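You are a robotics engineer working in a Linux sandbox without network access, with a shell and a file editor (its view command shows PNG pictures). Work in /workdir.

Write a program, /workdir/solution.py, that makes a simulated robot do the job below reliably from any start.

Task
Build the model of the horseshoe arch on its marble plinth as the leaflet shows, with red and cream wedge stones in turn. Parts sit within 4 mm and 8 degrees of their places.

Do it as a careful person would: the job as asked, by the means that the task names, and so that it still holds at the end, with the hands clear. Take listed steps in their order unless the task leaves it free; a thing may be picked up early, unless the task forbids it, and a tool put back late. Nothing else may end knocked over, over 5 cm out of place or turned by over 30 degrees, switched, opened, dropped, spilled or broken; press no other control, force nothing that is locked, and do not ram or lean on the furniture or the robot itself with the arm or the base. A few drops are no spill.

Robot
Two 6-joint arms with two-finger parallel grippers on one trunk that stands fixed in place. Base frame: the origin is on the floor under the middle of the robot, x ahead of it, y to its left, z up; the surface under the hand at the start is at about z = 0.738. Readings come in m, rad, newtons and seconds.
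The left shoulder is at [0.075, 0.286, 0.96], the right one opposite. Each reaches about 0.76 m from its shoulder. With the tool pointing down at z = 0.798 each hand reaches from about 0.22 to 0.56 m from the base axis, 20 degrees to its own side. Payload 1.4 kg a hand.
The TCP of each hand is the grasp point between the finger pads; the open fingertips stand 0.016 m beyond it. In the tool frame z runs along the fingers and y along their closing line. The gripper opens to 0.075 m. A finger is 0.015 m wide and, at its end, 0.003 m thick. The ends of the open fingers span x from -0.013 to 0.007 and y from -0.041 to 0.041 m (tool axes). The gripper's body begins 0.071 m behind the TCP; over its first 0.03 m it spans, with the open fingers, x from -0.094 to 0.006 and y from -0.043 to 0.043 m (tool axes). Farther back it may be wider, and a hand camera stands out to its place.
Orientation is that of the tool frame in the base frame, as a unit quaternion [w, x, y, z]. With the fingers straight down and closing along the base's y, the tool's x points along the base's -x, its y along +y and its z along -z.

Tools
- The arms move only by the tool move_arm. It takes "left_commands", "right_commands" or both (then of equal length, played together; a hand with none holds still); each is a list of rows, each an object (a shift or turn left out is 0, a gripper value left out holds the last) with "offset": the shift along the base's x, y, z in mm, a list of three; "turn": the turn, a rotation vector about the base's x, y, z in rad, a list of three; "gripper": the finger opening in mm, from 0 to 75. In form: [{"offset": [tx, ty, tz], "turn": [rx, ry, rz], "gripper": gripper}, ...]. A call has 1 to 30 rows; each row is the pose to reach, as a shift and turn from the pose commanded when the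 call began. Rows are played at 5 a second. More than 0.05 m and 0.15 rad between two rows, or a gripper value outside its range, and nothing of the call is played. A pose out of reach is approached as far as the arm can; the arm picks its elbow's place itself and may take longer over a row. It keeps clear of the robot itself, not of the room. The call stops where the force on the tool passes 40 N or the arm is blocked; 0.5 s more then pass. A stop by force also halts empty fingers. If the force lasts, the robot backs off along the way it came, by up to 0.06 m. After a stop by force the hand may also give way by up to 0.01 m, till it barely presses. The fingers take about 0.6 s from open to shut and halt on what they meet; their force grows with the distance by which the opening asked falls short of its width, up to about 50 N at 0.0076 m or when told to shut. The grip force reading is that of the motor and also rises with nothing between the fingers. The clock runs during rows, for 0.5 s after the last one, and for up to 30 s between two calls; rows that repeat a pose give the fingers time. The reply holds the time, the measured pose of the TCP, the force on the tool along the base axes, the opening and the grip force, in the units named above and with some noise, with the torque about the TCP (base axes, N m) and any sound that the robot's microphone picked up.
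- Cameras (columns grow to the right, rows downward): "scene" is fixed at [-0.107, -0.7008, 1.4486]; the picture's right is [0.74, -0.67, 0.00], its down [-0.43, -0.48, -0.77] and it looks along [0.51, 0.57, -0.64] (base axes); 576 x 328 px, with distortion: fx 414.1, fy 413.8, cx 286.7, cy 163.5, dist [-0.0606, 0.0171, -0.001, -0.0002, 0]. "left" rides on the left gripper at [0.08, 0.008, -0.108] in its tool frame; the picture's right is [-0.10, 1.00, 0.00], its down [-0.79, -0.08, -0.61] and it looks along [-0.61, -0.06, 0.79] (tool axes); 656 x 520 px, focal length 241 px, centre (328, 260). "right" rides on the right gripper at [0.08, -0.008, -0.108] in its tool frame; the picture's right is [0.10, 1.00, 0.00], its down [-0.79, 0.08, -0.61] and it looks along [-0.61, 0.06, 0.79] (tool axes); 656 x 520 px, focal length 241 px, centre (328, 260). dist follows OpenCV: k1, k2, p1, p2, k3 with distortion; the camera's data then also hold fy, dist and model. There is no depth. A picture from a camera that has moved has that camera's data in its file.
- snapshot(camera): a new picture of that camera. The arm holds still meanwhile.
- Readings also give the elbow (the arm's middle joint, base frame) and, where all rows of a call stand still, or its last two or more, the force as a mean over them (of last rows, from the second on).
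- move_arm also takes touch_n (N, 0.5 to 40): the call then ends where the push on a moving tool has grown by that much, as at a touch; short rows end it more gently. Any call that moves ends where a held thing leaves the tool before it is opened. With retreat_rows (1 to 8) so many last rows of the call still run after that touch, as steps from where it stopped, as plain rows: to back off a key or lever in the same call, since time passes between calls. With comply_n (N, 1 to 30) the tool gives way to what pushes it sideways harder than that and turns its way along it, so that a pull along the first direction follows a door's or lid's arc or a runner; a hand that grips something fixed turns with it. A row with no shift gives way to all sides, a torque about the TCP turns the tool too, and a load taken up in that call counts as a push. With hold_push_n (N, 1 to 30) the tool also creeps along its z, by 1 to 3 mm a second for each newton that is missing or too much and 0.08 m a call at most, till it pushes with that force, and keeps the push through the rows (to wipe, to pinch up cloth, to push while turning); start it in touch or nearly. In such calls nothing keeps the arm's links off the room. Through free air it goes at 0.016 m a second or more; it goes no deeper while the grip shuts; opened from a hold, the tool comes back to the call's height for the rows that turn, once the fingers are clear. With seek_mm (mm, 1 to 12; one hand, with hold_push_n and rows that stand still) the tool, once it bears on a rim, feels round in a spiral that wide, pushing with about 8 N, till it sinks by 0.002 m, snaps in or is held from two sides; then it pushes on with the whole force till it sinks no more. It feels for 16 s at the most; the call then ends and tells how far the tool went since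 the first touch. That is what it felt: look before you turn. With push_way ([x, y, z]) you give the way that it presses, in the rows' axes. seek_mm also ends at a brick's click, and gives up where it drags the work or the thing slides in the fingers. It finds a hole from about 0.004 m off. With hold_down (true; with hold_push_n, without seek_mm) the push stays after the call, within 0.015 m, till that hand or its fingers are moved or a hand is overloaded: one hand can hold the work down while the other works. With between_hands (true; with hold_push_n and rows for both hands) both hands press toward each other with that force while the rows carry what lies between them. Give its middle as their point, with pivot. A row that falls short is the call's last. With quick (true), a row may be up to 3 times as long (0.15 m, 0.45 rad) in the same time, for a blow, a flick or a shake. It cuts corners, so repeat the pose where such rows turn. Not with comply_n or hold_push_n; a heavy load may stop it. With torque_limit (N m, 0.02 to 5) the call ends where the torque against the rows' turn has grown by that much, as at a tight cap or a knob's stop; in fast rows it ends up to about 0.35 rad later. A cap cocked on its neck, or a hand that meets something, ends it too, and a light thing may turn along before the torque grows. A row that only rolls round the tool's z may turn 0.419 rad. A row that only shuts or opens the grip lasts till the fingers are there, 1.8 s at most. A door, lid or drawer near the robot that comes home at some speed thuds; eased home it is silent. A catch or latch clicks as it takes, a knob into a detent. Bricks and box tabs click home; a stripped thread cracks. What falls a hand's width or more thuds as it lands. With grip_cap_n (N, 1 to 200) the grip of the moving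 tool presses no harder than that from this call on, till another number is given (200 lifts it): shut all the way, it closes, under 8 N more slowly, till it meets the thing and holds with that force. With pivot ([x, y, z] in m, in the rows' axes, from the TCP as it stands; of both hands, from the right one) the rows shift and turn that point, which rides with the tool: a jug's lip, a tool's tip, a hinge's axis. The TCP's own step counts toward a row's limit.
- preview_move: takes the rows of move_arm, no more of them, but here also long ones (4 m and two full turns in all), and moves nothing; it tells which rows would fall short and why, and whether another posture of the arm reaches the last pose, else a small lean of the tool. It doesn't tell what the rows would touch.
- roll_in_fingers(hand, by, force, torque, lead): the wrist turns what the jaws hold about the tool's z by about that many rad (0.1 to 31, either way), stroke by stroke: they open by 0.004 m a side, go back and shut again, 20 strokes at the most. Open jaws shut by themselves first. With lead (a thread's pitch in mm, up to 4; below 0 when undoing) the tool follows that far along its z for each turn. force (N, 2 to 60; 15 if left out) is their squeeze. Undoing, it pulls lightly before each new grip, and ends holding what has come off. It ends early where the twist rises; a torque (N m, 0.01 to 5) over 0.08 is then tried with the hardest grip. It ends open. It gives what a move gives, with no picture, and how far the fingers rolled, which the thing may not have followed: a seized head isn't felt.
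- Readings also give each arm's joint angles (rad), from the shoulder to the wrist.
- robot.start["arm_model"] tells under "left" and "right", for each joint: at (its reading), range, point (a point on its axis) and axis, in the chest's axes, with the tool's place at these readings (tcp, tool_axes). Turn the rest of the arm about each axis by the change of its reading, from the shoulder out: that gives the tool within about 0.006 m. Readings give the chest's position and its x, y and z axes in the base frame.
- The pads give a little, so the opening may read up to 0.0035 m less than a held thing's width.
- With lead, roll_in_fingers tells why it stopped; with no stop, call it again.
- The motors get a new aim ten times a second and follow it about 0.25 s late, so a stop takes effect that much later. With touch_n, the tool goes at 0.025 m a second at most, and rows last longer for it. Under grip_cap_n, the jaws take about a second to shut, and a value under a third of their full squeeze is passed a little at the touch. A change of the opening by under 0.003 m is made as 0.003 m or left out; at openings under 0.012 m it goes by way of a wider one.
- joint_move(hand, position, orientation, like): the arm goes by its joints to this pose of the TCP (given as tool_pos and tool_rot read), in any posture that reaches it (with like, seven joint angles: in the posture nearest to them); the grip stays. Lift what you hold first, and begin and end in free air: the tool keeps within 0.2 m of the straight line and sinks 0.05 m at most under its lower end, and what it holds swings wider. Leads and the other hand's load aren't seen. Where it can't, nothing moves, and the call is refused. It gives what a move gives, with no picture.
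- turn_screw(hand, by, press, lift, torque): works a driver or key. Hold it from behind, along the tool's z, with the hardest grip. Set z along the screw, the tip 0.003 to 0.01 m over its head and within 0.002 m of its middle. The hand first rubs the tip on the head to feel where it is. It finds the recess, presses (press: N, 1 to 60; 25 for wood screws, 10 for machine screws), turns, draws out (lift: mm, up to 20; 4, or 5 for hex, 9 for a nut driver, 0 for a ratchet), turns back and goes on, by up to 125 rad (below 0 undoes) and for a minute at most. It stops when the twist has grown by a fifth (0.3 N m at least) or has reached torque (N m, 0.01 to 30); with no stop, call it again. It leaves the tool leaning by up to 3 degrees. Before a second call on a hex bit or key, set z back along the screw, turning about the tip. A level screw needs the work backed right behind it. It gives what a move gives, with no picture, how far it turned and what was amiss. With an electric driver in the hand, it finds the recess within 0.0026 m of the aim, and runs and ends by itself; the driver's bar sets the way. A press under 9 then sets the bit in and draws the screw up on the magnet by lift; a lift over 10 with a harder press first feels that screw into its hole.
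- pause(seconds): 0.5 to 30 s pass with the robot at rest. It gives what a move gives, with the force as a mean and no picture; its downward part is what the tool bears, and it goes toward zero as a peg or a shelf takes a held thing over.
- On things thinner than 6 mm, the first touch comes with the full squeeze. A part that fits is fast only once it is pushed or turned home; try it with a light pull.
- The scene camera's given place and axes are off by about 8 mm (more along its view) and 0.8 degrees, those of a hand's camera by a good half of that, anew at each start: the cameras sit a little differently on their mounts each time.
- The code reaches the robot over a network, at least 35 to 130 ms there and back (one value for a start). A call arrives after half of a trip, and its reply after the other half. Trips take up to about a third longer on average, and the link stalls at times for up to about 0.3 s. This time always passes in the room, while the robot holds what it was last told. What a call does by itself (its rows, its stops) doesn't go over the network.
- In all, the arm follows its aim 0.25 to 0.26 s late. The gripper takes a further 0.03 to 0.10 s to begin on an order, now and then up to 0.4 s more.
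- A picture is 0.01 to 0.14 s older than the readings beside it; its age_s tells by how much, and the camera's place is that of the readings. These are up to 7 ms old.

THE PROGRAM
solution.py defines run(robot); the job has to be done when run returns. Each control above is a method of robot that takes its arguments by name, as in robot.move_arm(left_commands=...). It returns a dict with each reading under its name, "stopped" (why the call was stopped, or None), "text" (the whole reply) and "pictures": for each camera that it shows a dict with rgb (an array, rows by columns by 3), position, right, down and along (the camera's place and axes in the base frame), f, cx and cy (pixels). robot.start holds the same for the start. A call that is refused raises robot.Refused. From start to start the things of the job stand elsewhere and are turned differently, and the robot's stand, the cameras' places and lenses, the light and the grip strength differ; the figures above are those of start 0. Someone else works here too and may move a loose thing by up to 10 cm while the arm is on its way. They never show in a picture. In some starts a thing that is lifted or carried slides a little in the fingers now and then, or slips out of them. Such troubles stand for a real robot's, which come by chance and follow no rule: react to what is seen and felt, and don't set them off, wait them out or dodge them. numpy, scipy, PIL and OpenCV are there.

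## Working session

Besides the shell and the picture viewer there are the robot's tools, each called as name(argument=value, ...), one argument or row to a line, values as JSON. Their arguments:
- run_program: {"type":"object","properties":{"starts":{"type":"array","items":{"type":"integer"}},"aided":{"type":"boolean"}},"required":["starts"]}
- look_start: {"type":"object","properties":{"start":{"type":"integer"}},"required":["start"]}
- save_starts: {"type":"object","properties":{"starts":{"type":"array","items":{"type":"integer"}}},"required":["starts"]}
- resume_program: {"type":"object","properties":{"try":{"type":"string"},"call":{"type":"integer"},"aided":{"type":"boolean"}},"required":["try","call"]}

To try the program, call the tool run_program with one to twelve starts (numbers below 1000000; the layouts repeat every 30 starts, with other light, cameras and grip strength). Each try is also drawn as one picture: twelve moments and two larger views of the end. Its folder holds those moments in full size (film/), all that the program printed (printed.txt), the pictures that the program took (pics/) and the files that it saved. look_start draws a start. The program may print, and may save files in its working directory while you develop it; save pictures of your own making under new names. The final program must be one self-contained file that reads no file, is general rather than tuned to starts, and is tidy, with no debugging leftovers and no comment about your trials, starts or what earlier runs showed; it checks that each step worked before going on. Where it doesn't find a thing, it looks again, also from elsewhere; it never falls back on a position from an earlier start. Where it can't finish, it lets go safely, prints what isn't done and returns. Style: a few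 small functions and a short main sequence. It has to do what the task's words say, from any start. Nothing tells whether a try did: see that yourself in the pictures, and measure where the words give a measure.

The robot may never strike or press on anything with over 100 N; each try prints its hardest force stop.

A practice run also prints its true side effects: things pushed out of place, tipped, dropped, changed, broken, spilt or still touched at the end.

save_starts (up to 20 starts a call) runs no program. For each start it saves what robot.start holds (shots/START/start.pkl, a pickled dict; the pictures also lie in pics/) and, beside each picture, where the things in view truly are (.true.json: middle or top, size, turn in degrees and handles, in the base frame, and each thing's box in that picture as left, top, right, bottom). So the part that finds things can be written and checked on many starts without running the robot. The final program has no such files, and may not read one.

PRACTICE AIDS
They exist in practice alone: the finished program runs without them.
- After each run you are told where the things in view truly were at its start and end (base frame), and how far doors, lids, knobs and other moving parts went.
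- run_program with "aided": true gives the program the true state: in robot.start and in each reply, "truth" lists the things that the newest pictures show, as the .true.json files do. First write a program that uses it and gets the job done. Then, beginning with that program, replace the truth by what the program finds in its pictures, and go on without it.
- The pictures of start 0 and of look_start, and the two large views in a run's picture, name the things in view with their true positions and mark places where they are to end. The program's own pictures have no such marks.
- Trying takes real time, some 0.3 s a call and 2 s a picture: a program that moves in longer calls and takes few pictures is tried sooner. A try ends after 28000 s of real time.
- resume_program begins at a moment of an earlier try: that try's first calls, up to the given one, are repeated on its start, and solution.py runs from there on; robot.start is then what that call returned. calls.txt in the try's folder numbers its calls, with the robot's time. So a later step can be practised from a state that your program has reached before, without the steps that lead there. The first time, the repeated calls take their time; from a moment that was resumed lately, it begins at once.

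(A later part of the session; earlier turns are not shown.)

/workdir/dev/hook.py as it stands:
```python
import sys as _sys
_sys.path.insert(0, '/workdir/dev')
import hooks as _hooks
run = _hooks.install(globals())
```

```bash
cd /workdir; wc -l dev/src/*.py; cat dev/cfg.json; cat dev/hooks.py; cat dev/build.py
```

```text
   161 dev/src/10_geometry.py
   247 dev/src/20_parts.py
   289 dev/src/30_belief.py
   361 dev/src/40_finding.py
   383 dev/src/50_planning.py
   663 dev/src/60_acting.py
  2104 total
{"max_time":4500,"trace":["survey","look_at","inspect","pick","place","advance_to","push_home","set_aside","make_room","pull_rod","draw_plinth_near","fetch_shut_in"]}
"""dev only: logging, overlays, checkpoints"""
import os,time,pickle,traceback,json,io,types,sys
import numpy as np, cv2
from numpy.linalg import norm,inv
np.set_printoptions(precision=1,suppress=True,linewidth=200)

def named(G):
    d={k:v for k,v in G.items() if isinstance(v,type) and v.__module__==G['__name__'] or isinstance(v,(G['Kind'],G['Shape']))}
    for k,v in list(d.items()):
        if isinstance(v,G['Kind']): d[k+'.shape']=v.shape
    return d
def dump(G,obj,path,robot):
    ids={id(v):k for k,v in named(G).items()}; ids[id(robot)]='robot'
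    ids.update({id(s):f'seat{i}' for i,s in enumerate(obj.seats)})
    class P(pickle.Pickler):
        def persistent_id(self,o): return ids.get(id(o))
    with open(path,'wb') as f: P(f).dump(obj)
def load(G,path,robot=None):
    d=named(G); d['robot']=robot
    d.update({f'seat{i}':s for i,s in enumerate(s for st in G['building_steps']() for s in st)})
    class U(pickle.Unpickler):
        def persistent_load(self,k): return d[k]
    b=U(open(path,'rb')).load()
    for f in b.world.things()+[x for a in b.arms for x in (a.base,a.camera,a.outline)]:
        if not hasattr(f,'hinge'): f.hinge=G['pose'](f.pivot); f.local=inv(f.hinge)@f.local
    for a in b.arms:
        for k,v in dict(world=b.world,borne=[],unsure=0,failures=[]).items(): a.__dict__.setdefault(k,v)
    for p in b.world.parts: p.__dict__.setdefault('picks',0)
    for a in b.arms: a.__dict__.setdefault('stopped_at',None)
    for k,v in dict(unchecked=False).items(): b.__dict__.setdefault(k,v)
    return b
def short(kind): return kind.name.replace('column ','').split()[0]
def overlay(G,world,view,rgb,scale=2):
    im=cv2.resize(np.ascontiguousarray(rgb[...,::-1]),None,fx=scale,fy=scale,interpolation=cv2.INTER_CUBIC)
    shapes=[(t,t.kind.shape,inv(t.pose())) for t in world.things()]
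    hand=[(s,inv(T)) for s,T in view.arm.blinds()]
    for t in world.things():
        px=view.outline(t.kind.shape,t.pose(),hand+[(s,b) for o,s,b in shapes if o is not t],300)[0]
        c=(0,255,0) if (t.match or 0)>G['GOOD_MATCH'] else (0,255,255) if (t.match or 0)>G['FAIR_MATCH'] else (255,0,255)
        for u,v in (px+.5)*scale-.5: cv2.circle(im,(int(round(u*4)),int(round(v*4))),2,c,-1,cv2.LINE_AA,2)
        if len(px): cv2.putText(im,f"{short(t.kind)[:3]}{int(100*(t.match or 0))}",tuple(int(x) for x in px[px[:,1].argmin()]*scale-(20,6)),0,.4,c)
    return im

class Proxy:
    def __init__(self,robot):
        self.r=robot; self.start=robot.start; self.Refused=robot.Refused; self.n=0; self.pics=0; self.t=robot.start['time']; self.last=None; self.truth={}; self.dropper=None
        self.rec=open('replies.pkl','wb'); pickle.dump(robot.start,self.rec)
    def __getattr__(self,name):
        def call(**kw):
            self.n+=1
            fake=name=='move_arm' and self.dropper and self.dropper(kw)
            r=getattr(self.r,name)(**kw)
            if fake: r=dict(r,stopped='practice: it left the tool')
            self.last=r; self.t=r.get('time',self.t)
            if r.get('pictures'): self.pics+=1
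            if r.get('truth'): self.truth=r['truth']
            pickle.dump((self.n,name,kw,{k:({c:{a:b for a,b in p.items() if a!='rgb'} for c,p in v.items()} if k=='pictures' else v) for k,v in r.items()}),self.rec); self.rec.flush()
            return r
        return call

def install(G):
    B=G['Builder']; real=G['run']; S=types.SimpleNamespace(robot=None,depth=0,t0=time.time(),b=None)
    cfg=json.load(open('/workdir/dev/cfg.json'))
    def log(*a):
        with open('log.txt','a') as f: print(f"{S.robot.n:4d} {S.robot.t:5.0f} {time.process_time():4.0f} "+' '*S.depth,*a,file=f)
    G['log']=log
    def show(a):
        if isinstance(a,G['Station']): return f"St({short(a.kind)} {(a.pose[:3,3]*1e3).round()}{' wide' if a.wide else ''})"
        if isinstance(a,G['Thing']): return f"{short(a.kind)}{(a.middle()[:2]*1e3).round()}"
        if isinstance(a,G['Seat']): return f"seat{S.b.seats.index(a)}"
        if isinstance(a,G['ArmModel']): return a.hand
        if isinstance(a,np.ndarray) and a.size>16 or isinstance(a,list) and len(a)>6: return '.'
        if isinstance(a,np.ndarray): return str(((a[:3,3] if a.ndim==2 else a)*1e3).round())
        if isinstance(a,(list,tuple)): return '['+' '.join(map(show,a))+']'
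        if isinstance(a,(float,np.floating)): return f'{a:.4g}'
        if isinstance(a,(int,str,bool,np.integer,np.bool_,type(None))): return str(a)
        return '.'
    def trace(owner,name,extra=None):
        f=owner[name] if isinstance(owner,dict) else getattr(owner,name,None)
        if f is None: return
        def g(*a,**k):
            log(name,*[show(x) for x in a if show(x)!='.'],extra(*a) if extra else ''); S.depth+=1
            try:
                r=f(*a,**k)
                if r is not None and show(r)!='.': log('->',show(r))
                return r
            except G['Setback'] as e:
                if not getattr(e,'logged',0): log('!! SETBACK',e); e.logged=1
                raise
            finally: S.depth-=1
        if isinstance(owner,dict): owner[name]=g
        else: setattr(owner,name,g)
    def grasp(b,st,ch,*_):
        arm,g,w=st.hold(ch); T=st.pose@g
        return f"{arm.hand} tilt {np.degrees(np.arccos(-T[2,2])):.0f} grip {G['apply'](g,G['PINCH'])*1e3} w{w*1e3:.0f} cost {st.costs.min(2).ravel()[ch]:.1f} q {np.degrees(arm.joints_for(T)).round()}"
    for n in cfg.get('trace',[]): trace(B,n,grasp if n in('pick','place') else None)
    for n in ('plan_transfer','plan_stand','blockers'): trace(G,n)
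    for n in ('forget','find_plinth'): trace(G['World'],n)
    look=B.look
    def look2(self,arm,*a,**k):
        v=look(self,arm,*a,**k); w=self.world; sh,tu=G['step_to'](arm.goal,arm.pose())
        near=sorted([t for t in w.parts if t.match is not None],key=lambda t:norm(t.middle()-arm.pose()[:3,3]))[:2]
        low=[t for t in w.things() if t.match is not None and t.match<G['FAIR_MATCH'] and t.share>.5]
        f=lambda t:f"{short(t.kind)[:3]} {t.match:.2f}/{t.share:.1f}"
        log(f"pic{S.robot.pics} {arm.hand[0]} off {sh*1e3} {(tu*1e3).round()} w{arm.width*1e3:.1f} n{len(w.parts)}",*[f(t) for t in ([w.plinth] if w.plinth and w.plinth.match else [])+near],'LOW' if low else '',*[show(t) for t in low],
            f"load {w.belief.mean[arm.load.slot]*1e3}" if arm.load else '')
        if cfg.get('overlay',1):
            os.makedirs('ov',exist_ok=True); cv2.imwrite(f'ov/{S.robot.pics:03d}.jpg',overlay(G,w,v,S.robot.last['pictures'][arm.hand]['rgb']),[1,88])
        return v
    B.look=look2
    insp=B.inspect
    def insp2(self,parts,*a):
        insp(self,parts,*a)
        log('  arch',*[f"s{self.seats.index(p.seat)}{((p.relative()-p.seat.local)[:3,3]*1e3)}{np.degrees(p.kind.offset(p.relative(),p.seat.local)[1]):.0f}m{100*(p.match or 0):.0f}".replace(' ',',').replace(',,',',').replace('[,','[') for p in parts])
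    B.inspect=insp2
    adv=B.advance
    def adv2(self):
        S.b=self; os.makedirs('state',exist_ok=True); dump(G,self,f'state/{S.robot.n}.pkl',S.robot); log('== advance')
        done=sum(p.seat is not None for p in self.world.parts)
        if done>=cfg.get('stop_after',99) or os.path.exists('/workdir/STOP') or os.path.exists('STOP') or S.robot.t>cfg.get('max_time',6000): raise KeyboardInterrupt
        return adv(self)
    B.advance=adv2
    init=B.__init__
    def init2(self,robot):
        if cfg.get('state') and robot.start['time']>0:
            self.__dict__.update(load(G,cfg['state'],robot).__dict__); robot.n=int(os.path.basename(cfg['state'])[:-4])
            for a in self.arms: a.__dict__.setdefault('failures',[])
            self.__dict__.setdefault('pushes',0); self.__dict__.setdefault('next_stand',None)
            if cfg.get('patch'): exec(cfg['patch'],G,{'self':self})
        else: init(self,robot)
        S.b=self
    B.__init__=init2
    def run(robot):
        S.robot=Proxy(robot); cv2.setNumThreads(1)
        if cfg.get('drop'):
            rng=np.random.default_rng(int(abs(robot.start['left_tool_pos'][0])*1e6)+cfg.get('seed',0)); D=dict(part=None,rows=None,done=set())
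            def dropper(kw):
                arm=next((a for a in S.b.arms if a.load),None)
                if not arm: D['part']=None; return
                if arm.load is not D['part']:
                    k=short(arm.load.kind); D['part']=arm.load; D['rows']=int(rng.integers(3,35)) if rng.random()<cfg['drop'].get(k,0) and k not in D['done'] else None
                rows=kw.get(arm.hand+'_commands')
                if D['rows'] is None or not rows: return
                if len(rows)<=D['rows']: D['rows']-=len(rows); return
                i=D['rows']; D['rows']=None; rows=(rows+[rows[-1]]*2)[:i+2]
                kw[arm.hand+'_commands']=rows[:i]+[dict(r,gripper=arm.width*1e3+8) for r in rows[i:]]+[rows[-1]]*2
                if arm.load.kind not in G['STONES']: D['done'].add(short(arm.load.kind))
                log('DEV DROP'); return True
            S.robot.dropper=dropper
        said=[]; G['print']=lambda *a:(said.append(' '.join(map(str,a))),log('PRINT',*a))
        try: real(S.robot)
        except KeyboardInterrupt: said.append('stopped by dev')
        except Exception: log(traceback.format_exc()); said.append(traceback.format_exc()[-500:])
        for i,s in enumerate(S.b.seats):
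            p=S.b.part_in(s)
            if p: log('END seat',i,short(p.kind),(G['apply'](p.relative(),p.kind.shape.middle)-G['apply'](s.local,p.kind.shape.middle))*1e3,np.degrees(p.kind.offset(p.relative(),s.local)[1]).round(1))
        print(f"{len(said)-1} setbacks; calls {S.robot.n} pics {S.robot.pics} cpu {time.process_time():.0f} MB {__import__('resource').getrusage(0).ru_maxrss>>10} real {time.time()-S.t0:.0f};",said[-1] if said else '')
    return run
"""joins dev/src into dev/sol.py; with an argument also writes solution.py (final: plain; else with the dev hook)"""
import glob,sys
s=''.join(open(f).read() for f in sorted(glob.glob('/workdir/dev/src/*.py'))).rstrip()+'\n'
open('/workdir/dev/sol.py','w').write(s)
if len(sys.argv)>1:
    open('/workdir/solution.py','w').write(s if sys.argv[1]=='final' else s+'\n\n'+open('/workdir/dev/hook.py').read())
```

```bash
cd /workdir; cat dev/src/50_planning.py
```

```text
# ---------------------------------------------------------------- planning

GAPE = 14 * MM  # how much wider than a part the fingers open
HOVER = 0.04
TRANSFER_COST = 3
TRUNK = np.concatenate([skin(box(*extent).reshape(-1, 3), 0.015) for extent in (
    ((0, 145), (-430, 430), (790, 870)), ((30, 100), (-25, 25), (870, 1400)),
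    ((100, 162), (220, 430), (790, 885)), ((100, 162), (-430, -220), (790, 885)))])
HAND_BALLS = np.array([(x, y, -83, 12) for x in (-83, -64, -44, -24, -5) for y in (-40, -20, 0, 20, 40)]
                      + [(x, 0, -73, 3) for x in range(-92, 5, 5)]
                      + [(-44, 0, z, 34) for z in (-115, -145, -175)]
                      + [(x, 0, -124, 12) for x in (0, 20, 40, 60)]
                      + [(86, y, -117, 19) for y in (-20, 0, 20)]) * MM
SIGHT = np.linspace((0.08, 0, -0.108), PINCH, 30)[4:-4]  # the line from the camera to the fingertips


def finger_balls(width, opening):
    """Points (x, y, z, radius) on the fingers in all places from one opening to the other."""
    corners = np.roll(FINGER_SIDE, 1, 0)[:7] * MM
    line = np.concatenate([np.linspace(a, b, int(norm(b - a) / (4 * MM)) + 1, endpoint=False)
                           for a, b in zip(corners, corners[1:])])
    x, z, thick = line[(line[:, 1] > -0.016) | (np.arange(len(line)) % 2 == 0)].T
    layers = np.linspace(width / 2 + 0 * thick, opening / 2 + thick, 3)
    return np.concatenate([np.c_[x, s * y, z, 2 * MM * (z < -0.016)] for y in layers for s in (1, -1)])


def arm_balls(links):
    """Centres and radii of balls round the forearm and the wrist."""
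    places = {2: [(-0.03, 0, 0), (-0.06, 0, 0.06), (-0.06, 0, 0.11), (-0.06, 0, 0.16), (-0.06, 0, 0.2)],
              3: [(0, 0, 0), (-0.04, 0, 0.035), (-0.062, 0, WRIST)]}
    centres = np.concatenate([apply(links[:, i], points) for i, points in places.items()], 1)
    return centres, np.full(centres.shape[1], 0.044)


def leeway(q):
    return np.minimum(q - LOWEST, HIGHEST - q).min(-1)


def surface(things):
    return np.concatenate([TRUNK] + [apply(thing.pose(), thing.kind.shape.skin) for thing in things])


def arm_surface(arm):
    links = arm.links_now()
    centres = np.r_[arm_balls(links[None])[0][0], apply(links[-1], HAND_BALLS[:, :3]), links[:, :3, 3]]
    return (centres[:, None] + 0.05 * unit(RANDOM.normal(size=(60, 3)))).reshape(-1, 3)


class Room:
    """What an arm must not touch: the table, and surfaces given as points."""

    def __init__(self, *surfaces):
        self.tree = cKDTree(np.concatenate(surfaces), leafsize=32)

    def clearance(self, links, balls, enough):
        """For each posture, the gap between the room and the arm with these balls on its tool.

        Where the tool is the only link given, only the hand is checked.
        """
        gap = np.full(len(links), float(enough))
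        hand = [HAND_BALLS[-10:], HAND_BALLS[25:-10], HAND_BALLS[:25], balls[::5], balls]
        for group in [None] * (links.shape[1] > 1) + hand:
            for some in np.array_split(np.flatnonzero(gap > 0), len(gap) // 500 + 1):
                centres, radii = arm_balls(links[some]) if group is None else (
                    apply(links[some, -1], group[:, :3]), group[:, 3])
                distance = self.tree.query(centres, eps=0.03, distance_upper_bound=enough + radii.max())[0]
                height = (centres[..., 2] - TABLE) * np.where(radii > 0, 1, 2.2)  # fingertips may go lower
                gap[some] = np.minimum(gap[some], (np.minimum(distance, height) - radii).min(1))
        return gap.clip(min=0)

    def blinds(self, tools):
        """For each tool pose, whether the room keeps the camera from seeing the fingertips."""
        return np.isfinite(self.tree.query(apply(tools, SIGHT), distance_upper_bound=3 * MM)[0]).any(1)


def route(arm, room, start, goal, balls):
    """Joint postures from start to goal, by way of a raised posture near each, or None."""
    def raised(q):
        T = arm.links(q)[-1]
        inward = unit((arm.socket - T)[:3, 3] * (1, 1, 0))
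        shifts = grid([0.03, 0.07, 0.12, 0.18, 0.25, 0.32], [0, 0.12]) @ [Z, inward]
        return [q, *arm.joints_for(moved(T, shifts)).clip(LOWEST + 0.08, HIGHEST - 0.08)]

    def leg(a, b):
        ends = link_poses(arm.side, np.array([a, b]))
        length = norm(ends[0, -1, :3, 3] - ends[1, -1, :3, 3]) + 0.1 * norm(b - a)
        gap = room.clearance(arm.links(np.linspace(a, b, int(length / 0.012) + 2)), balls, 0.035)
        floor = np.clip(min(gap[0] if a is start else 1, gap[-1] if b is goal else 1) - 1.5 * MM, None, 8 * MM)
        return length * (1 + 25 * np.mean((1 - gap / 0.035) ** 2)) if gap.min() > floor else np.inf

    best = (np.inf, None)
    firsts, lasts = [(leg(start, a), a) for a in raised(start)], [(leg(b, goal), b) for b in raised(goal)]
    for (up, a), (down, b) in sorted(product(firsts, lasts), key=lambda pair: pair[0][0] + pair[1][0]):
        if up + down + 0.2 * norm(b - a) < best[0]:
            best = min(best, (up + leg(a, b) + down, [start, a, b, goal]), key=lambda way: way[0])
    return best[1]


class Station:
    """A pose at which a part is taken or left, with the cost of each arm and grasp there.

    The shifts lead in from free air.  The owner is the part that is taken, or the seat.  A wide
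    station is turned against its part, which the fingers turn square as they shut from wide open.
    """

    def __init__(self, kind, T, arms, room, shifts=(HOVER * Z, 0 * Z), cost=0, owner=None, wide=False):
        self.kind, self.pose, self.arms, self.room = kind, T, arms, room
        self.shifts, self.owner, self.wide, self.checked = np.array(shifts), owner, wide, False
        tools = T @ kind.likes @ kind.grasps[:, None]
        usable = tools[..., 2, 2] < -0.2
        if isinstance(owner, Seat):
            usable = (tools[..., 2, 2] < 0.3) & (kind.costs[:, None] < 2)
        self.costs = np.full((len(arms), *usable.shape), np.inf, np.float32)
        for costs, arm in zip(self.costs, arms):
            q = arm.joints_for(self.path(tools[usable]))
            free, needed = leeway(q).min(0), 0.04 * kind.margins[usable.nonzero()[0]]
            costs[usable] = np.where(free > needed, 2 * np.exp(-free.clip(0) / 0.1), np.inf)
            costs[usable] += (0.7 / q[..., 2].min(0)) ** 4  # a stretched arm is unsteady
            for failed in arm.failures:
                costs += 2 * np.exp(-(((tools - failed) * (3, 3, 3, 30)) ** 2).sum((2, 3)))
        tilt = np.arccos(-tools[..., 2, 2].clip(-1, 1))
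        self.costs += cost + TRANSFER_COST / 2 + kind.costs[:, None] + 0.4 * tilt ** 2

    def path(self, tools):
        return tools + (pose(self.shifts) - np.eye(4))[:, None]

    def check(self):
        """Adds what it costs to come near other things."""
        for (costs, arm), width in product(zip(self.costs, self.arms), set(self.kind.widths)):
            grasp, like = np.nonzero(np.isfinite(costs) & (self.kind.widths == width)[:, None])
            if len(grasp) and not self.checked:
                tools = self.path(self.pose @ self.kind.likes[like] @ self.kind.grasps[grasp])
                q = solve_joints(arm.side, inv(arm.base.pose()) @ tools)
                links = arm.base.pose() @ link_poses(arm.side, q.reshape(-1, 6))
                balls = finger_balls(OPEN, OPEN) if self.wide else finger_balls(width, width + GAPE)
                gap = self.room.clearance(links, balls, 12 * MM).reshape(q.shape[:2]).min(0)
                spare = gap / MM - 1.3 - 1.2 * self.kind.margins[grasp]
                costs[grasp, like] += np.where(spare > 0, 2.5 * (1 - gap / (12 * MM)) ** 3 + np.exp(-spare), np.inf)
                if isinstance(self.owner, Seat) and not self.kind.round:
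                    costs[grasp, like] += 1.5 * self.room.blinds(links[-len(grasp):, -1])
        self.checked = True
        return self

    def hold(self, choice):
        """The arm, the tool's pose in the part's frame, and the width, for a choice of grasp."""
        arm, grasp = np.unravel_index(choice, self.costs.shape[:2])
        like = self.kind.likes[self.costs[arm, grasp].argmin()]
        return self.arms[arm], like @ self.kind.grasps[grasp], self.kind.widths[grasp]

    def blame(self, choice):
        """Makes later plans avoid this choice of grasp here."""
        arm, grasp, _ = self.hold(choice)
        arm.failures.append(self.pose @ grasp)


def cheapest_chain(layers):
    """The cheapest way through one station of each layer, as cost, stations and grasps."""
    if not all(layers):
        return np.inf, [], []
    tables = {id(layer): np.array([station.costs.min(2).ravel() for station in layer]) for layer in layers}
    while True:
        total, trail = np.zeros(len(layers[0])), []
        for before, after in zip(layers, layers[1:]):
            taken = total[:, None] + tables[id(before)]
            left = taken.min(0) + tables[id(after)]
            total = left.min(1)
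            trail.append((taken.argmin(0), left.argmin(1)))
        if np.isinf(total.min()):
            return np.inf, [], []
        picks, choices = [total.argmin()], []
        for origin, choice in reversed(trail):
            choices.insert(0, choice[picks[0]])
            picks.insert(0, origin[choices[0]])
        if all(layer[i].checked for layer, i in zip(layers, picks)):
            return total.min(), [layer[i] for layer, i in zip(layers, picks)], choices
        for layer, i in zip(layers, picks):
            if not layer[i].checked:
                layer[i].check()
                tables[id(layer)][i] = layer[i].costs.min(2).ravel()


def free_spots(world, kind, points):
    """Roomy places on the table, among those over which the things were laid out."""
    cells = world.cells[::3, ::3].reshape(-1, 3)
    x, y, _ = (cells - world.plinth.middle()).T
    cells = cells[x < np.abs(y) - 0.18, :2]
    sides = ConvexHull(world.ground).equations
    inside = -(cells @ sides[:, :2].T + sides[:, 2]).max(1)
    taken = np.concatenate([points, *world.reserved])[::3, :2]
    room = np.minimum(cKDTree(taken).query(cells)[0], np.where(inside > 0, inside + 0.05, 0))
    spots = []
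    while len(spots) < 20 and room.max() > norm(kind.shape.corners[:, :2], axis=1).max() + 0.016:
        spots.append(np.r_[cells[room.argmax()], 0])
        room[norm(cells - spots[-1][:2], axis=1) < 0.06] = 0
    return spots


def stops_for(world, arms, kind, rests, gap):
    """Stations at which a part can be let go over the table, by that gap, in one of the resting poses."""
    points = surface(world.standing())
    room, front = Room(points), min(x for x, _ in world.ground)
    return [Station(kind, pose(spot) @ heading @ rest, arms, room, (HOVER * Z, gap * Z),
                    min(i, 1) + 0.02 * rank + np.exp((front - spot[0]) / 0.04))
            for rank, spot in enumerate(free_spots(world, kind, points)) for i, rest in enumerate(rests)
            for heading in spins(Z, 1 if kind.round and abs(rest[2, 2]) > 0.9 else 12)]


def sources_for(arms, part, others, shift=0 * Z):
    """Stations at which a part can be taken from the table among these surfaces: square on, or else askew."""
    T, middle, stations = moved(part.pose(), shift), part.middle() + shift, []
    askew = [turn for turn in span(0.6, 0.15) if turn and not part.kind.round]
    for turns, leans, bearable in (([0], [0], 4.5), (askew, [0], 8), ([0], (-1, 1), 8), (askew, (-1, 1), 0)):
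        room = turns and Room(others, *[apply(T, part.kind.shape.skin)] * any(turns))
        stations += [Station(part.kind, pose(middle, 0.035 * lean * Y) @ pose(turn=turn * Z) @ pose(-middle) @ T,
                             arms, room, cost=abs(lean) + bool(turn) + 6 * abs(turn), owner=part, wide=bool(turn))
                     for turn, lean in product(turns, leans)]
        if any(station.check().costs.min() < bearable for station in stations):
            break
    return stations


def source_in_hand(arms, part):
    """The station of a part that a hand holds already."""
    kind = part.kind.held_by(inv(part.relative()), part.parent.width)
    station = Station(kind, part.pose(), arms, None, owner=part)
    station.costs[:], station.checked = np.inf, True
    station.costs[arms.index(part.parent), -1] = 0
    return station


def plan_transfer(world, arms, parts, seats):
    """The stations and grasps by which one of the parts gets to a seat, or with no seats aside."""
    sources, axes = [], world.plinth.pose()[:3, :3].T
    for part in parts:
        others = surface(world.standing(part))
        if part.parent in arms:
            sources.append(source_in_hand(arms, part))
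        elif part.parent:
            sources += [Station(part.kind, part.pose(), arms, Room(others), (shifts - shifts[-1]) @ axes, owner=part)
                        for shifts, _ in part.seat.ways[:1]]
        else:
            sources += sources_for(arms, part, others)
    kind, room = sources[0].kind, Room(surface(t for t in world.standing() if not t.parent or t not in parts))
    goals = [Station(kind, world.plinth.pose() @ seat.local, arms, room, shifts @ axes, cost, seat)
             for seat in seats for shifts, cost in seat.ways]
    best = cheapest_chain([sources, goals])
    usual = kind.rests[:2 if kind in STONES else 1]
    for rests, gap in ((usual, 0.5 * MM), (kind.rests[:kind.steady] if world.upset else usual, 4 * MM)):
        stops = []
        for count in (1, 2, 3):
            if best[0] > (count + 1.5) * TRANSFER_COST:
                stops = stops or stops_for(world, arms, kind, rests, gap)
                layers = [sources] + [stops] * count + [goals] * bool(seats)
                best = min(best, cheapest_chain(layers), key=lambda plan: plan[0])
        if best[1]:
            break
    return best[1:]


def cost_to_take(arms, part, others, shift=0 * Z):
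    return min(station.check().costs.min() for station in sources_for(arms, part, others, shift))


def plan_drag(world, arms, part):
    """A station on top of a part, whose last shift draws it to where it can be taken, or None."""
    others, body = surface(world.standing(part)), apply(part.pose(), part.kind.shape.skin)
    room, body = Room(others), body[body[:, 2] > body[:, 2].min() + 5 * MM]
    top, gap = pose((*part.middle()[:2], body[:, 2].max())), min(room.tree.query(body)[0].min(), 4 * MM)
    for length in (0.04, 0.08, 0.12):
        stations = [Station(TOP_FACE, top, arms, room, (HOVER * Z, 0 * Z, shift / 2, shift)).check()
                    for shift in length * spins(Z, 12)[:, :3, 0]
                    if room.tree.query(np.linspace(body, body + shift, 12)[:, ::4])[0].min() > gap - 0.5 * MM]
        costs = {station: station.costs.min() + cost_to_take(arms, part, others, 0.8 * station.shifts[-1])
                 for station in stations if np.isfinite(station.costs.min())}
        if min(costs.values(), default=np.inf) < np.inf:
            return min(costs, key=costs.get)


def plan_raising(world, arms, panel):
    """An arm, and tool poses in the frame of the lying panel, that tip it by its upper flange onto its foot."""
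    room, hinge, best = Room(surface(world.standing(panel))), 18.45 * MM * Y, (np.inf, None, None)
    for arm, around, slope, roll in product(arms, span(1.2, 0.2), (0.25, 0.35, 0.45), spins(Z, 2)):
        rim = pose(ARCH_CENTRE * MM * Z, around * Y) @ pose(np.multiply((0, -17.2, 61.4), MM))
        tips = np.r_[0, 0, np.linspace(slope, np.pi / 2, 6)]
        tools = (pose(hinge, np.outer(tips, X)) @ pose(-hinge) @ rim @ pose(turn=np.outer((slope - tips).clip(0), X))
                 @ POINTING_DOWN @ roll @ pose(-PINCH - np.outer(np.arange(8) == 0, 0.03 * Z)))
        q = arm.joints_for(panel.pose() @ tools)
        cost = around ** 2 + 3 * slope + np.exp(-leeway(q).min() / 0.1)
        if cost < best[0] and leeway(q).min() > 0.05 and room.clearance(
                arm.links(q), finger_balls(0, 0.02), 3 * MM).min() >= 3 * MM:
            best = (cost, arm, tools)
    return best[1:]


def blockers(world, arms, part):
    """Loose parts that have to go before this one can be taken."""
    staying = [thing for thing in world.standing() if thing not in world.loose()]
    going = []
    if np.isfinite(cost_to_take(arms, part, surface(staying))):
        for other in sorted(world.loose(), key=lambda other: -norm(other.middle() - part.middle()))[:-1]:
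            far = norm(other.middle() - part.middle()) > 0.3
            free = far or np.isfinite(cost_to_take(arms, part, surface(staying + [other])))
            (staying if free else going).append(other)
    return going


def free_grasps(steps):
    """For each seat from the springers on, the tool poses that the model itself leaves free."""
    ground = pose((1, 0, TABLE))
    built, result = [apply(ground, PLINTH.shape.skin)], []
    for step in steps:
        room = Room(*built)
        for seat in step:
            kind = seat.kind
            built.append(apply(ground @ seat.local, kind.shape.skin))
            if not kind.round:
                tools = (seat.local @ kind.likes @ kind.grasps[kind.costs < 1.2, None]).reshape(-1, 4, 4)
                tools = tools + (pose(seat.ways[-1][0]) - np.eye(4))[:, None]
                balls = finger_balls(kind.widths[0], kind.widths[0] + GAPE)
                gap = room.clearance(ground @ tools[-1, :, None], balls, 4 * MM)
                result.append(tools[0, (gap > 3 * MM) & (tools[0, :, 2, 2] < 0.3)])
    return result


def sweep(start, goal):
    """Points of the table that the plinth passes over between two poses."""
    slab = PLINTH.shape.skin[PLINTH.shape.skin[:, 2] < 2 * MM][::3]
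    return np.linspace(apply(start, slab), apply(goal, slab), 5)[1:].reshape(-1, 3)


def plan_stand(world, arms, grasps):
    """A nearby pose in which the arms reach all seats of the plinth, or None if it may stay."""
    def awkwardness(T):
        return sum(8 / (0.1 + sum((leeway(arm.joints_for(T @ tools)) > 0.07).sum() for arm in arms)) ** 1.5
                   for tools in grasps)

    now = world.plinth.pose()
    best = (awkwardness(now) - 1.5, None)
    if best[0] > 0:
        leaflet = cKDTree(surface([world.leaflet])[:, :2])
        for x, y, turn in grid(span(0.042, 0.0105), span(0.042, 0.021), span(0.36, 0.06)):
            T = moved(now, (x, y, 0), turn * Z)
            if x < 0.005 and np.hypot(x, y) < 0.043 and leaflet.query(sweep(now, T)[:, :2])[0].min() > 0.008:
                cost = awkwardness(T) + abs(turn) + 5 * abs(y) + 0.4 * len(in_the_way(world, sweep(now, T)))
                best = min(best, (cost, T), key=lambda stand: stand[0])
    return best[1]


def in_the_way(world, points):
    tree = cKDTree(points[:, :2])
    return [part for part in world.loose()
            if tree.query(apply(part.pose(), part.kind.shape.corners)[:, :2])[0].min() < 0.012]


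def viewpoint(world, arms, point, used, ideal=None):
    """An arm and a tool pose that show the point, not from where it was looked at before.

    The camera comes near the ideal place; with none it looks down from a forearm's length.
    """
    room, best = Room(surface(world.standing())), (np.inf, None, None)
    for arm in arms:
        turn, radius, z = grid(span(0.9, 0.15), np.arange(0.14, 0.56, 0.04), (1, 1.05, 1.1, 1.15)).T
        outward = pose(turn=np.outer(turn, Z))[:, :3, :3] @ unit((point - arm.socket[:3, 3]) * (1, 1, 0))
        eyes = arm.socket[:3, 3] * (1, 1, 0) + outward * radius[:, None] + np.outer(z, Z)
        rays = unit(point - eyes)
        right = unit(np.cross(Z + outward * 0.7, rays))
        cameras = pose(eyes)
        cameras[:, :3, :3] = np.stack([right, np.cross(rays, right), rays], 2)
        tools = cameras @ pose(turn=-0.36 * X) @ inv(arm.mount)
        q = arm.joints_for(tools)
        costs = 0.08 * norm(q - arm.q, axis=1) + (3 * np.abs(norm(point - eyes, axis=1) - 0.36) + rays[:, 2]
                                                  if ideal is None else 6 * norm(eyes - ideal, axis=1))
        for eye in used:
            costs += np.exp(-(norm(eyes - eye, axis=1) / 0.13) ** 2)
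        safe = (tools[:, 2, 3] > 0.92) if world.leaflet else (tools[:, 2, 3] > 1.03) & (radius < 0.31)
        costs[~safe | (leeway(q) < 0.1) | (stretch(q - 0.1) > 0) | (eyes[:, 0] < 0.18)] = np.inf
        for i in np.argsort(costs):
            if costs[i] < best[0] and not world.hidden(point, eyes[i]) and room.clearance(
                    arm.links(q[i])[None], finger_balls(OPEN, OPEN), 0.05) >= 0.05:
                best = (costs[i], arm, tools[i])
    return best[1:]
```

```bash
cd /workdir; sed -n 1,340p dev/src/60_acting.py
```

```text
# ---------------------------------------------------------------- moving an arm

GRIP_FORCE, DRAG_PRESSURE = 25, 3.5
DITHER = np.array([10, 12, -13, 11, 10, 10]) * 1e-3  # joint swings that just overcome the friction
SLIDES = (3, 0.3, 7, 4, 6, 4), (8, 0.5, 8, 40, 200, 40)  # how a part may sink, or also turn, between the pads


class Arm(ArmModel):
    """Moves an arm to true poses."""

    def __init__(self, robot, world, hand):
        super().__init__(world.belief, hand, robot.start)
        self.robot, self.world, self.other = robot, world, None
        self.command, self.goal = tool_pose(robot.start, hand), self.pose()
        self.stopped_at = None  # the joint angles at a stop, after which the command is in doubt
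        self.load, self.parked = None, False
        self.borne = []  # the weights that the commands make up for
        self.failures = []  # tool poses at which a step did not work
        self.rest = self.socket @ pose(turn=self.side * Z) @ pose((0.25, 0, 0.07), -0.2 * Y) @ POINTING_DOWN

    def send(self, poses, opening=None, **options):
        """Commands poses as they are read; gives the pose reached and why the robot stopped."""
        grip = {} if opening is None else {"gripper": float(min(opening / MM, 75))}
        self.anchor()
        rows = [{"offset": (shift / MM).tolist(), "turn": turn.tolist(), **grip}
                for shift, turn in zip(*step_to(self.command, poses))]
        try:
            reply = self.robot.move_arm(**{self.hand + "_commands": rows}, **options)
        except self.robot.Refused as refusal:
            return self.command, f"a move was refused: {refusal}"
        self.command, self.parked = poses[-1], False
        return tool_pose(reply, self.hand), self.note(reply)

    def note(self, reply):
        """Takes in the readings after a move; gives why it was cut short, if it was."""
        self.read(tool_pose(reply, self.hand))
        self.width = reply[self.hand + "_width"]
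        stop = reply["stopped"] or "a pose was out of reach" * ("out of reach" in reply["text"])
        for arm in (self, self.other) if stop else ():
            arm.command, arm.stopped_at = tool_pose(reply, arm.hand), list(reply[arm.hand + "_joint angles"])
        return stop

    def anchor(self):
        """After a stop, names the pose from which the robot is to count its rows."""
        if self.stopped_at:
            turn = np.roll(Rotation.from_matrix(self.command[:3, :3]).as_quat(), 1)
            with suppress(self.robot.Refused):
                reply = self.robot.joint_move(hand=self.hand, position=self.command[:3, 3].tolist(),
                                              orientation=turn.tolist(), like=self.stopped_at)
                self.stopped_at = None
                self.note(reply)

    def play(self, poses, opening=None, **options):
        """Like send, for any number of poses; raises a Setback if the arm is held up or loses its load."""
        for first in range(0, len(poses), 30):
            reached, stop = self.send(poses[first:first + 30], opening, **options)
            shift, turn = step_to(self.command, reached)
            if norm(shift) > 0.05:
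                share = np.linspace(0.1, 1, 10)[:, None]
                stop = self.send(moved(self.command, share * shift, share * turn))[1] or "the arm fell short"
            if self.load and (self.width < 12 * MM or "left the tool" in stop):
                part, self.load, self.borne, self.goal = self.load, None, [], self.pose()
                self.open(part.kind.widths[0] + GAPE)
                self.world.lose([part], "slipped out of the fingers")
            if stop:
                self.goal = self.pose()
                raise Setback(stop)

    def posture(self, T):
        """The joint angles to command for true tool poses that lie close together."""
        q = self.joints_for(T)
        middle = q.reshape(-1, 6).mean(0)
        return q - sag(self.side, middle) - joint_torques(self.side, middle, self.borne) / STIFFNESS

    def follow(self, postures, goal, opening=None):
        self.goal = goal
        limited = postures.clip(LOWEST * (1, 1, 0, 1, 1, 1), HIGHEST)
        self.play(self.socket @ link_poses(self.side, limited)[:, -1], opening)

    def glide(self, T, step=0.008, dither=0.45, settle=0.0):
        """Moves straight to T.  Dither on the way and fading dither at the end unstick the joints."""
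        shift, turn = step_to(self.goal, T)
        count = int(max(norm(shift) / step, norm(turn) / 0.06)) + 1
        fading = np.linspace(settle, 0, int(12 * settle) + 1)
        share = np.r_[np.arange(1, count + 1) / count, np.ones(len(fading))][:, None]
        swing = np.r_[np.full(count, dither), fading] * (-1) ** np.arange(len(share))
        self.follow(self.posture(moved(self.goal, share * shift, share * turn)) + np.outer(swing, DITHER), T)

    def feel_to(self, T, step):
        """Glides to T in short legs; stops and gives False where something holds the tool back."""
        start, (shift, turn) = self.goal, step_to(self.goal, T)
        legs = int(norm(shift) / 0.016) + 1
        for leg in range(1, legs + 1):
            self.glide(moved(start, shift * leg / legs, turn * leg / legs), step, settle=0.5 * (leg == legs))
            if norm(step_to(self.goal, self.pose())[0]) > 0.011:
                return False
        return True

    def draw(self, shift):
        """Moves by a level shift against a drag, then slackens; gives how far the tool has come."""
        start, goal = self.pose(), self.goal
        for _ in range(4):
            rest = shift - step_to(start, self.pose())[0] * (1, 1, 0)
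            if rest @ unit(shift) > 3 * MM:
                self.glide(moved(self.goal, rest), 0.003)
        shift = step_to(start, self.pose())[0] * (1, 1, 0)
        self.glide(moved(goal, shift), 0.003)
        return shift

    def travel(self, T, room, opening=None):
        """Moves to T round whatever is in the way, and slowly where it comes near."""
        balls = finger_balls(self.width, opening or self.width)[::3]
        if self.load:
            points = self.load.kind.shape.skin
            points = apply(self.load.relative(), points[::len(points) // 60])
            balls = np.r_[balls, np.c_[points, np.zeros(len(points))]]
        way = route(self, room, solve_joints(self.side, inv(self.socket) @ self.command), self.posture(T), balls)
        if way is None:
            raise Setback("there is no free way for the arm")
        fine = np.concatenate([np.linspace(a, b, 50) for a, b in zip(way, way[1:])])
        links = self.links(fine)
        strides = room.clearance(links[1:], balls, 0.05).clip(min=0.006) * 0.8
        shifts, turns = (norm(step, axis=1) for step in step_to(links[:-1, -1], links[1:, -1]))
        rows = np.r_[0, np.max([shifts / strides, turns / 0.13, np.abs(np.diff(fine, axis=0)).max(1) / 0.17], 0).cumsum()]
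        count = int(rows[-1]) + 3
        speed = np.minimum(np.arange(1, count + 1), np.arange(count, 0, -1)).clip(max=3)
        times = speed.cumsum() / speed.sum() * rows[-1]
        self.follow(np.transpose([np.interp(times, rows, joint) for joint in fine.T]), T, opening)

    def open(self, opening):
        if abs(self.width - min(opening, OPEN)) > 3 * MM:
            self.play(np.array([self.command]), opening)

    def shut(self):
        self.play(np.array([self.command] * 3), 0, grip_cap_n=GRIP_FORCE)

    def release(self):
        """Gives the load's weight over to what it rests on, and opens."""
        self.borne = []
        self.glide(self.goal, dither=0)
        self.load = None
        self.send(np.array([self.command]), self.width + GAPE)


# ---------------------------------------------------------------- looking, taking and leaving

class Hands:
    """What both arms can do, with the help of their cameras."""

    def __init__(self, robot):
        self.robot, self.world, self.steps = robot, World(), building_steps()
        self.arms = [Arm(robot, self.world, hand) for hand in SIDES]
        self.arms[0].other, self.arms[1].other = self.arms[::-1]
        self.seats = [seat for step in self.steps for seat in step]
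        self.looks = []
        self.unchecked = False  # whether a hand has been at the arch since it was last inspected

    def travel(self, arm, T, opening=None):
        if T is not arm.rest:
            self.park(arm.other)
        arm.travel(T, Room(surface(self.world.standing()), arm_surface(arm.other)), opening)

    def park(self, arm):
        if not arm.parked:
            self.travel(arm, arm.rest)
            arm.parked = True

    def look(self, arm):
        view = self.world.observe(arm, self.robot.snapshot(camera=arm.hand)["pictures"][arm.hand])
        if arm.load:
            self.world.belief.loosen(arm.load.slot, (0.15, 0.03, 0.15, 1, 1 if arm.load.kind.round else 4, 1))
            self.world.realign(view, arm.load, *SLIDES)
        return view

    def look_at(self, point, arms=None, ideal=None):
        used = [eye for target, eye in self.looks if norm(target - point) < 0.08]
        arm, T = viewpoint(self.world, arms or self.arms, point, used, ideal)
        self.looks.append((point, (T @ arm.mount)[:3, 3] if arm else point))
        if arm:
            self.travel(arm, T)
            return self.look(arm)

    def look_for_plinth(self):
        for _ in range(4):
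            if self.look_at(self.world.plinth.pose()[:3, 3]) and self.world.plinth.shows():
                break

    def part_in(self, seat):
        return next((part for part in self.world.parts if part.seat is seat), None)

    def arch(self):
        """The seated parts that can still be knocked out of place."""
        seats = self.seats[8:] if self.part_in(self.seats[8]) else self.steps[3]
        return [part for part in map(self.part_in, seats) if part]

    def guides(self, seat):
        """The parts that a part has to be fitted into on its way to the seat."""
        return list(map(self.part_in, {TYMPANUM: self.steps[3], RED: self.steps[4], CREAM: self.steps[4]}.get(seat.kind, [])))

    def target_of(self, seat, shift=0 * Z):
        """A seat's pose in the plinth's frame: the panel enters where the springers are, the stones follow the panel."""
        guides = [part.relative() for part in self.guides(seat)]
        if seat.kind is TYMPANUM and shift[2] > 0.01:
            right, left = (apply(T, -0.02 * X)[1] for T in guides)
            return moved(seat.local, (right + left) / 2 * Y, (right - left) / 0.104 * Z)
        return guides[0] @ inv(self.seats[8].local) @ seat.local if seat.kind in STONES else seat.local

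    def measure(self, view, part, seat):
        """Takes a part to be on the seat, and fits it from there; gives whether it shows."""
        home = self.target_of(seat)
        part.attach(self.world.plinth, home, seat.doubts[0], home)
        part.seat = seat
        if view:
            self.world.realign(view, part, *seat.doubts[1:])
        return bool(view) and part.shows() and (part.kind is not RED or has_colour(view, view.redness, RED, part.pose()))

    def inspect(self, parts, arms=None):
        """Measures seated parts from the front.  It takes two views to call one out of place, three to call it lost."""
        doubted, astray, absent = list(parts), [part for part in parts if part.astray], []
        for attempt in range(4):
            view = doubted and self.look_at(np.mean([part.middle() for part in doubted], 0), None if attempt else arms,
                                            apply(self.world.plinth.pose(), (0, -0.25, 0.27)))
            if view and not attempt and not self.world.model_shows():
                self.look_for_plinth()
                continue
            for part in doubted[:] if view else ():
                if not self.measure(view, part, part.seat):
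                    absent += [part] * (part.share > 0.3)
                elif part.in_place() or part in astray:
                    doubted.remove(part)
                    part.astray = not part.in_place()
                else:
                    astray.append(part)
        self.unchecked = False
        gone = [part for part in doubted if absent.count(part) > 2 and not any(
            other.seat.rests_on(part.seat) for other in parts if other not in doubted)]
        if gone:
            self.world.lose(gone, "is not on its seat")

    def steer(self, arm, target, tolerance):
        """Brings the tool to target(), which every picture tells better."""
        for grace in (0, 1, 2, 2):
            if leeway(arm.joints_for(target())) < -0.03:
                break
            arm.glide(target(), 0.006, settle=1)
            self.look(arm)
            shift, turn = step_to(arm.pose(), target())
            if np.hypot(norm(shift * (1, 1, 0.6)), 0.04 * norm(turn)) < tolerance + grace * MM:
                return
        raise Setback("the hand does not get to its place")

    def pick(self, station, choice):
        arm, grasp, width = station.hold(choice)
        part, planned = station.owner, station.owner.pose()
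        square, opening = inv(planned) @ station.pose, OPEN if station.wide else width + GAPE

        def target(shift=0 * Z):
            if part not in self.world.parts or not part.kind.near(planned, part.pose(), 0.006, 0.12):
                raise Setback(f"the {part.kind.name} is not where it was")
            upright = part.kind.round and abs(planned[2, 2]) > 0.9
            return moved((moved(planned, (part.pose() - planned)[:3, 3]) if upright else part.pose()) @ square @ grasp, shift)

        self.travel(arm, target(station.shifts[0]), opening)
        view = self.look(arm)
        if part.seat:
            self.unchecked, part.astray = True, part.astray and not part.amiss()
            if part.amiss():
                raise Setback(f"the {part.kind.name} does not show where it was")
        elif part in self.world.parts and not part.shows():
            self.world.realign(view, part, 10 * ON_TABLE)
            if part.amiss():
                self.world.lose([part], "does not show where it was")
        way_out = [target(shift) for shift in station.shifts[-2::-1]]
        try:
            arm.glide(way_out[-1], settle=0.6)
            self.steer(arm, target, (1.1 if part.kind is FOOT else 1.8) * MM)
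            held = inv(arm.pose()) @ target() @ inv(grasp)
            arm.shut()
            if not -5 * MM < arm.width - width < (25 if station.wide else 4) * MM:
                arm.open(opening)
                self.world.lose([part], "was not between the fingers")
            shift, turn = step_to(inv(grasp), held)
            doubt = (3, 1, 3, 150, 50, 150) if station.wide else (0.7, 0.3, 0.7, 12, 7 if part.kind.round else 20, 12)
            plumb = pose(PINCH, np.arctan2(arm.goal[2, 0], arm.goal[2, 2]) * Y)
            part.attach(arm, moved(inv(grasp), shift * (1, 0, 1), turn * Y), doubt, plumb)
            arm.load, part.seat, part.astray, part.picks = part, None, False, part.picks + 1
            arm.borne = [(6, apply(part.relative(), part.kind.shape.middle), part.kind.weight)]
            way_out = [moved(arm.goal, shift) for shift in station.shifts[-2::-1]]
        finally:
            for T in way_out:
                arm.glide(T)
        self.look(arm)

    def place(self, station, choice):
        """Brings the held part to a seat or to a stop on the table, and lets go once it is there."""
        arm, grasp, _ = station.hold(choice)
        part, seat, plinth = arm.load, station.owner, self.world.plinth
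        part.local = part.local @ inv(grasp @ part.relative())  # the same pose, as the plan sees it

        def target(shift):
            goal = plinth.pose() @ self.target_of(seat, shift) if seat else station.pose
            if seat and not part.kind.near(plinth.pose() @ seat.local, station.pose, 0.008, 0.1):
                raise Setback("the plinth was moved")
            if seat and part.amiss() or not part.kind.near(part.relative(), inv(grasp), 0.005, 0.2):
                raise Setback(f"the {part.kind.name} slid in the fingers")
            return moved(goal, shift) @ inv(part.relative())

        self.travel(arm, target(station.shifts[0]))
        view = self.look(arm)
        if seat and not self.world.model_shows():
            self.look_for_plinth()
            raise Setback("the model does not show where it was")
        for guide in self.guides(seat) if seat else ():
            if not self.measure(view, guide, guide.seat):
                self.measure(None, guide, guide.seat)
            elif not guide.in_place():
                self.inspect([guide], [arm])
                raise Setback(f"the {guide.kind.name} seems to have moved")
        way_out = [target(shift) for shift in station.shifts[-2::-1]]
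        try:
            if seat:
                self.unchecked = True
                self.insert(arm, station, target)
            else:
                arm.glide(target(station.shifts[-1]), 0.005, settle=0.5)
            arm.release()
            part.attach(None, station.pose, 1.5 * ON_TABLE)
            part.judged_from = np.inf
            if seat:
                self.measure(None, part, seat)
        finally:
            for T in way_out:
                arm.glide(T)
        view = self.look(arm)
        if seat and not (part.kind.round and self.measure(view, part, seat) and part.in_place()):
            self.inspect([part] if part.kind.round else self.arch(), [arm])

    def insert(self, arm, station, target):
        """Takes the held part onto its rod or into its groove; where it does not enter, aims anew."""
        seat, (aim, home) = station.owner, station.shifts[1:]
```

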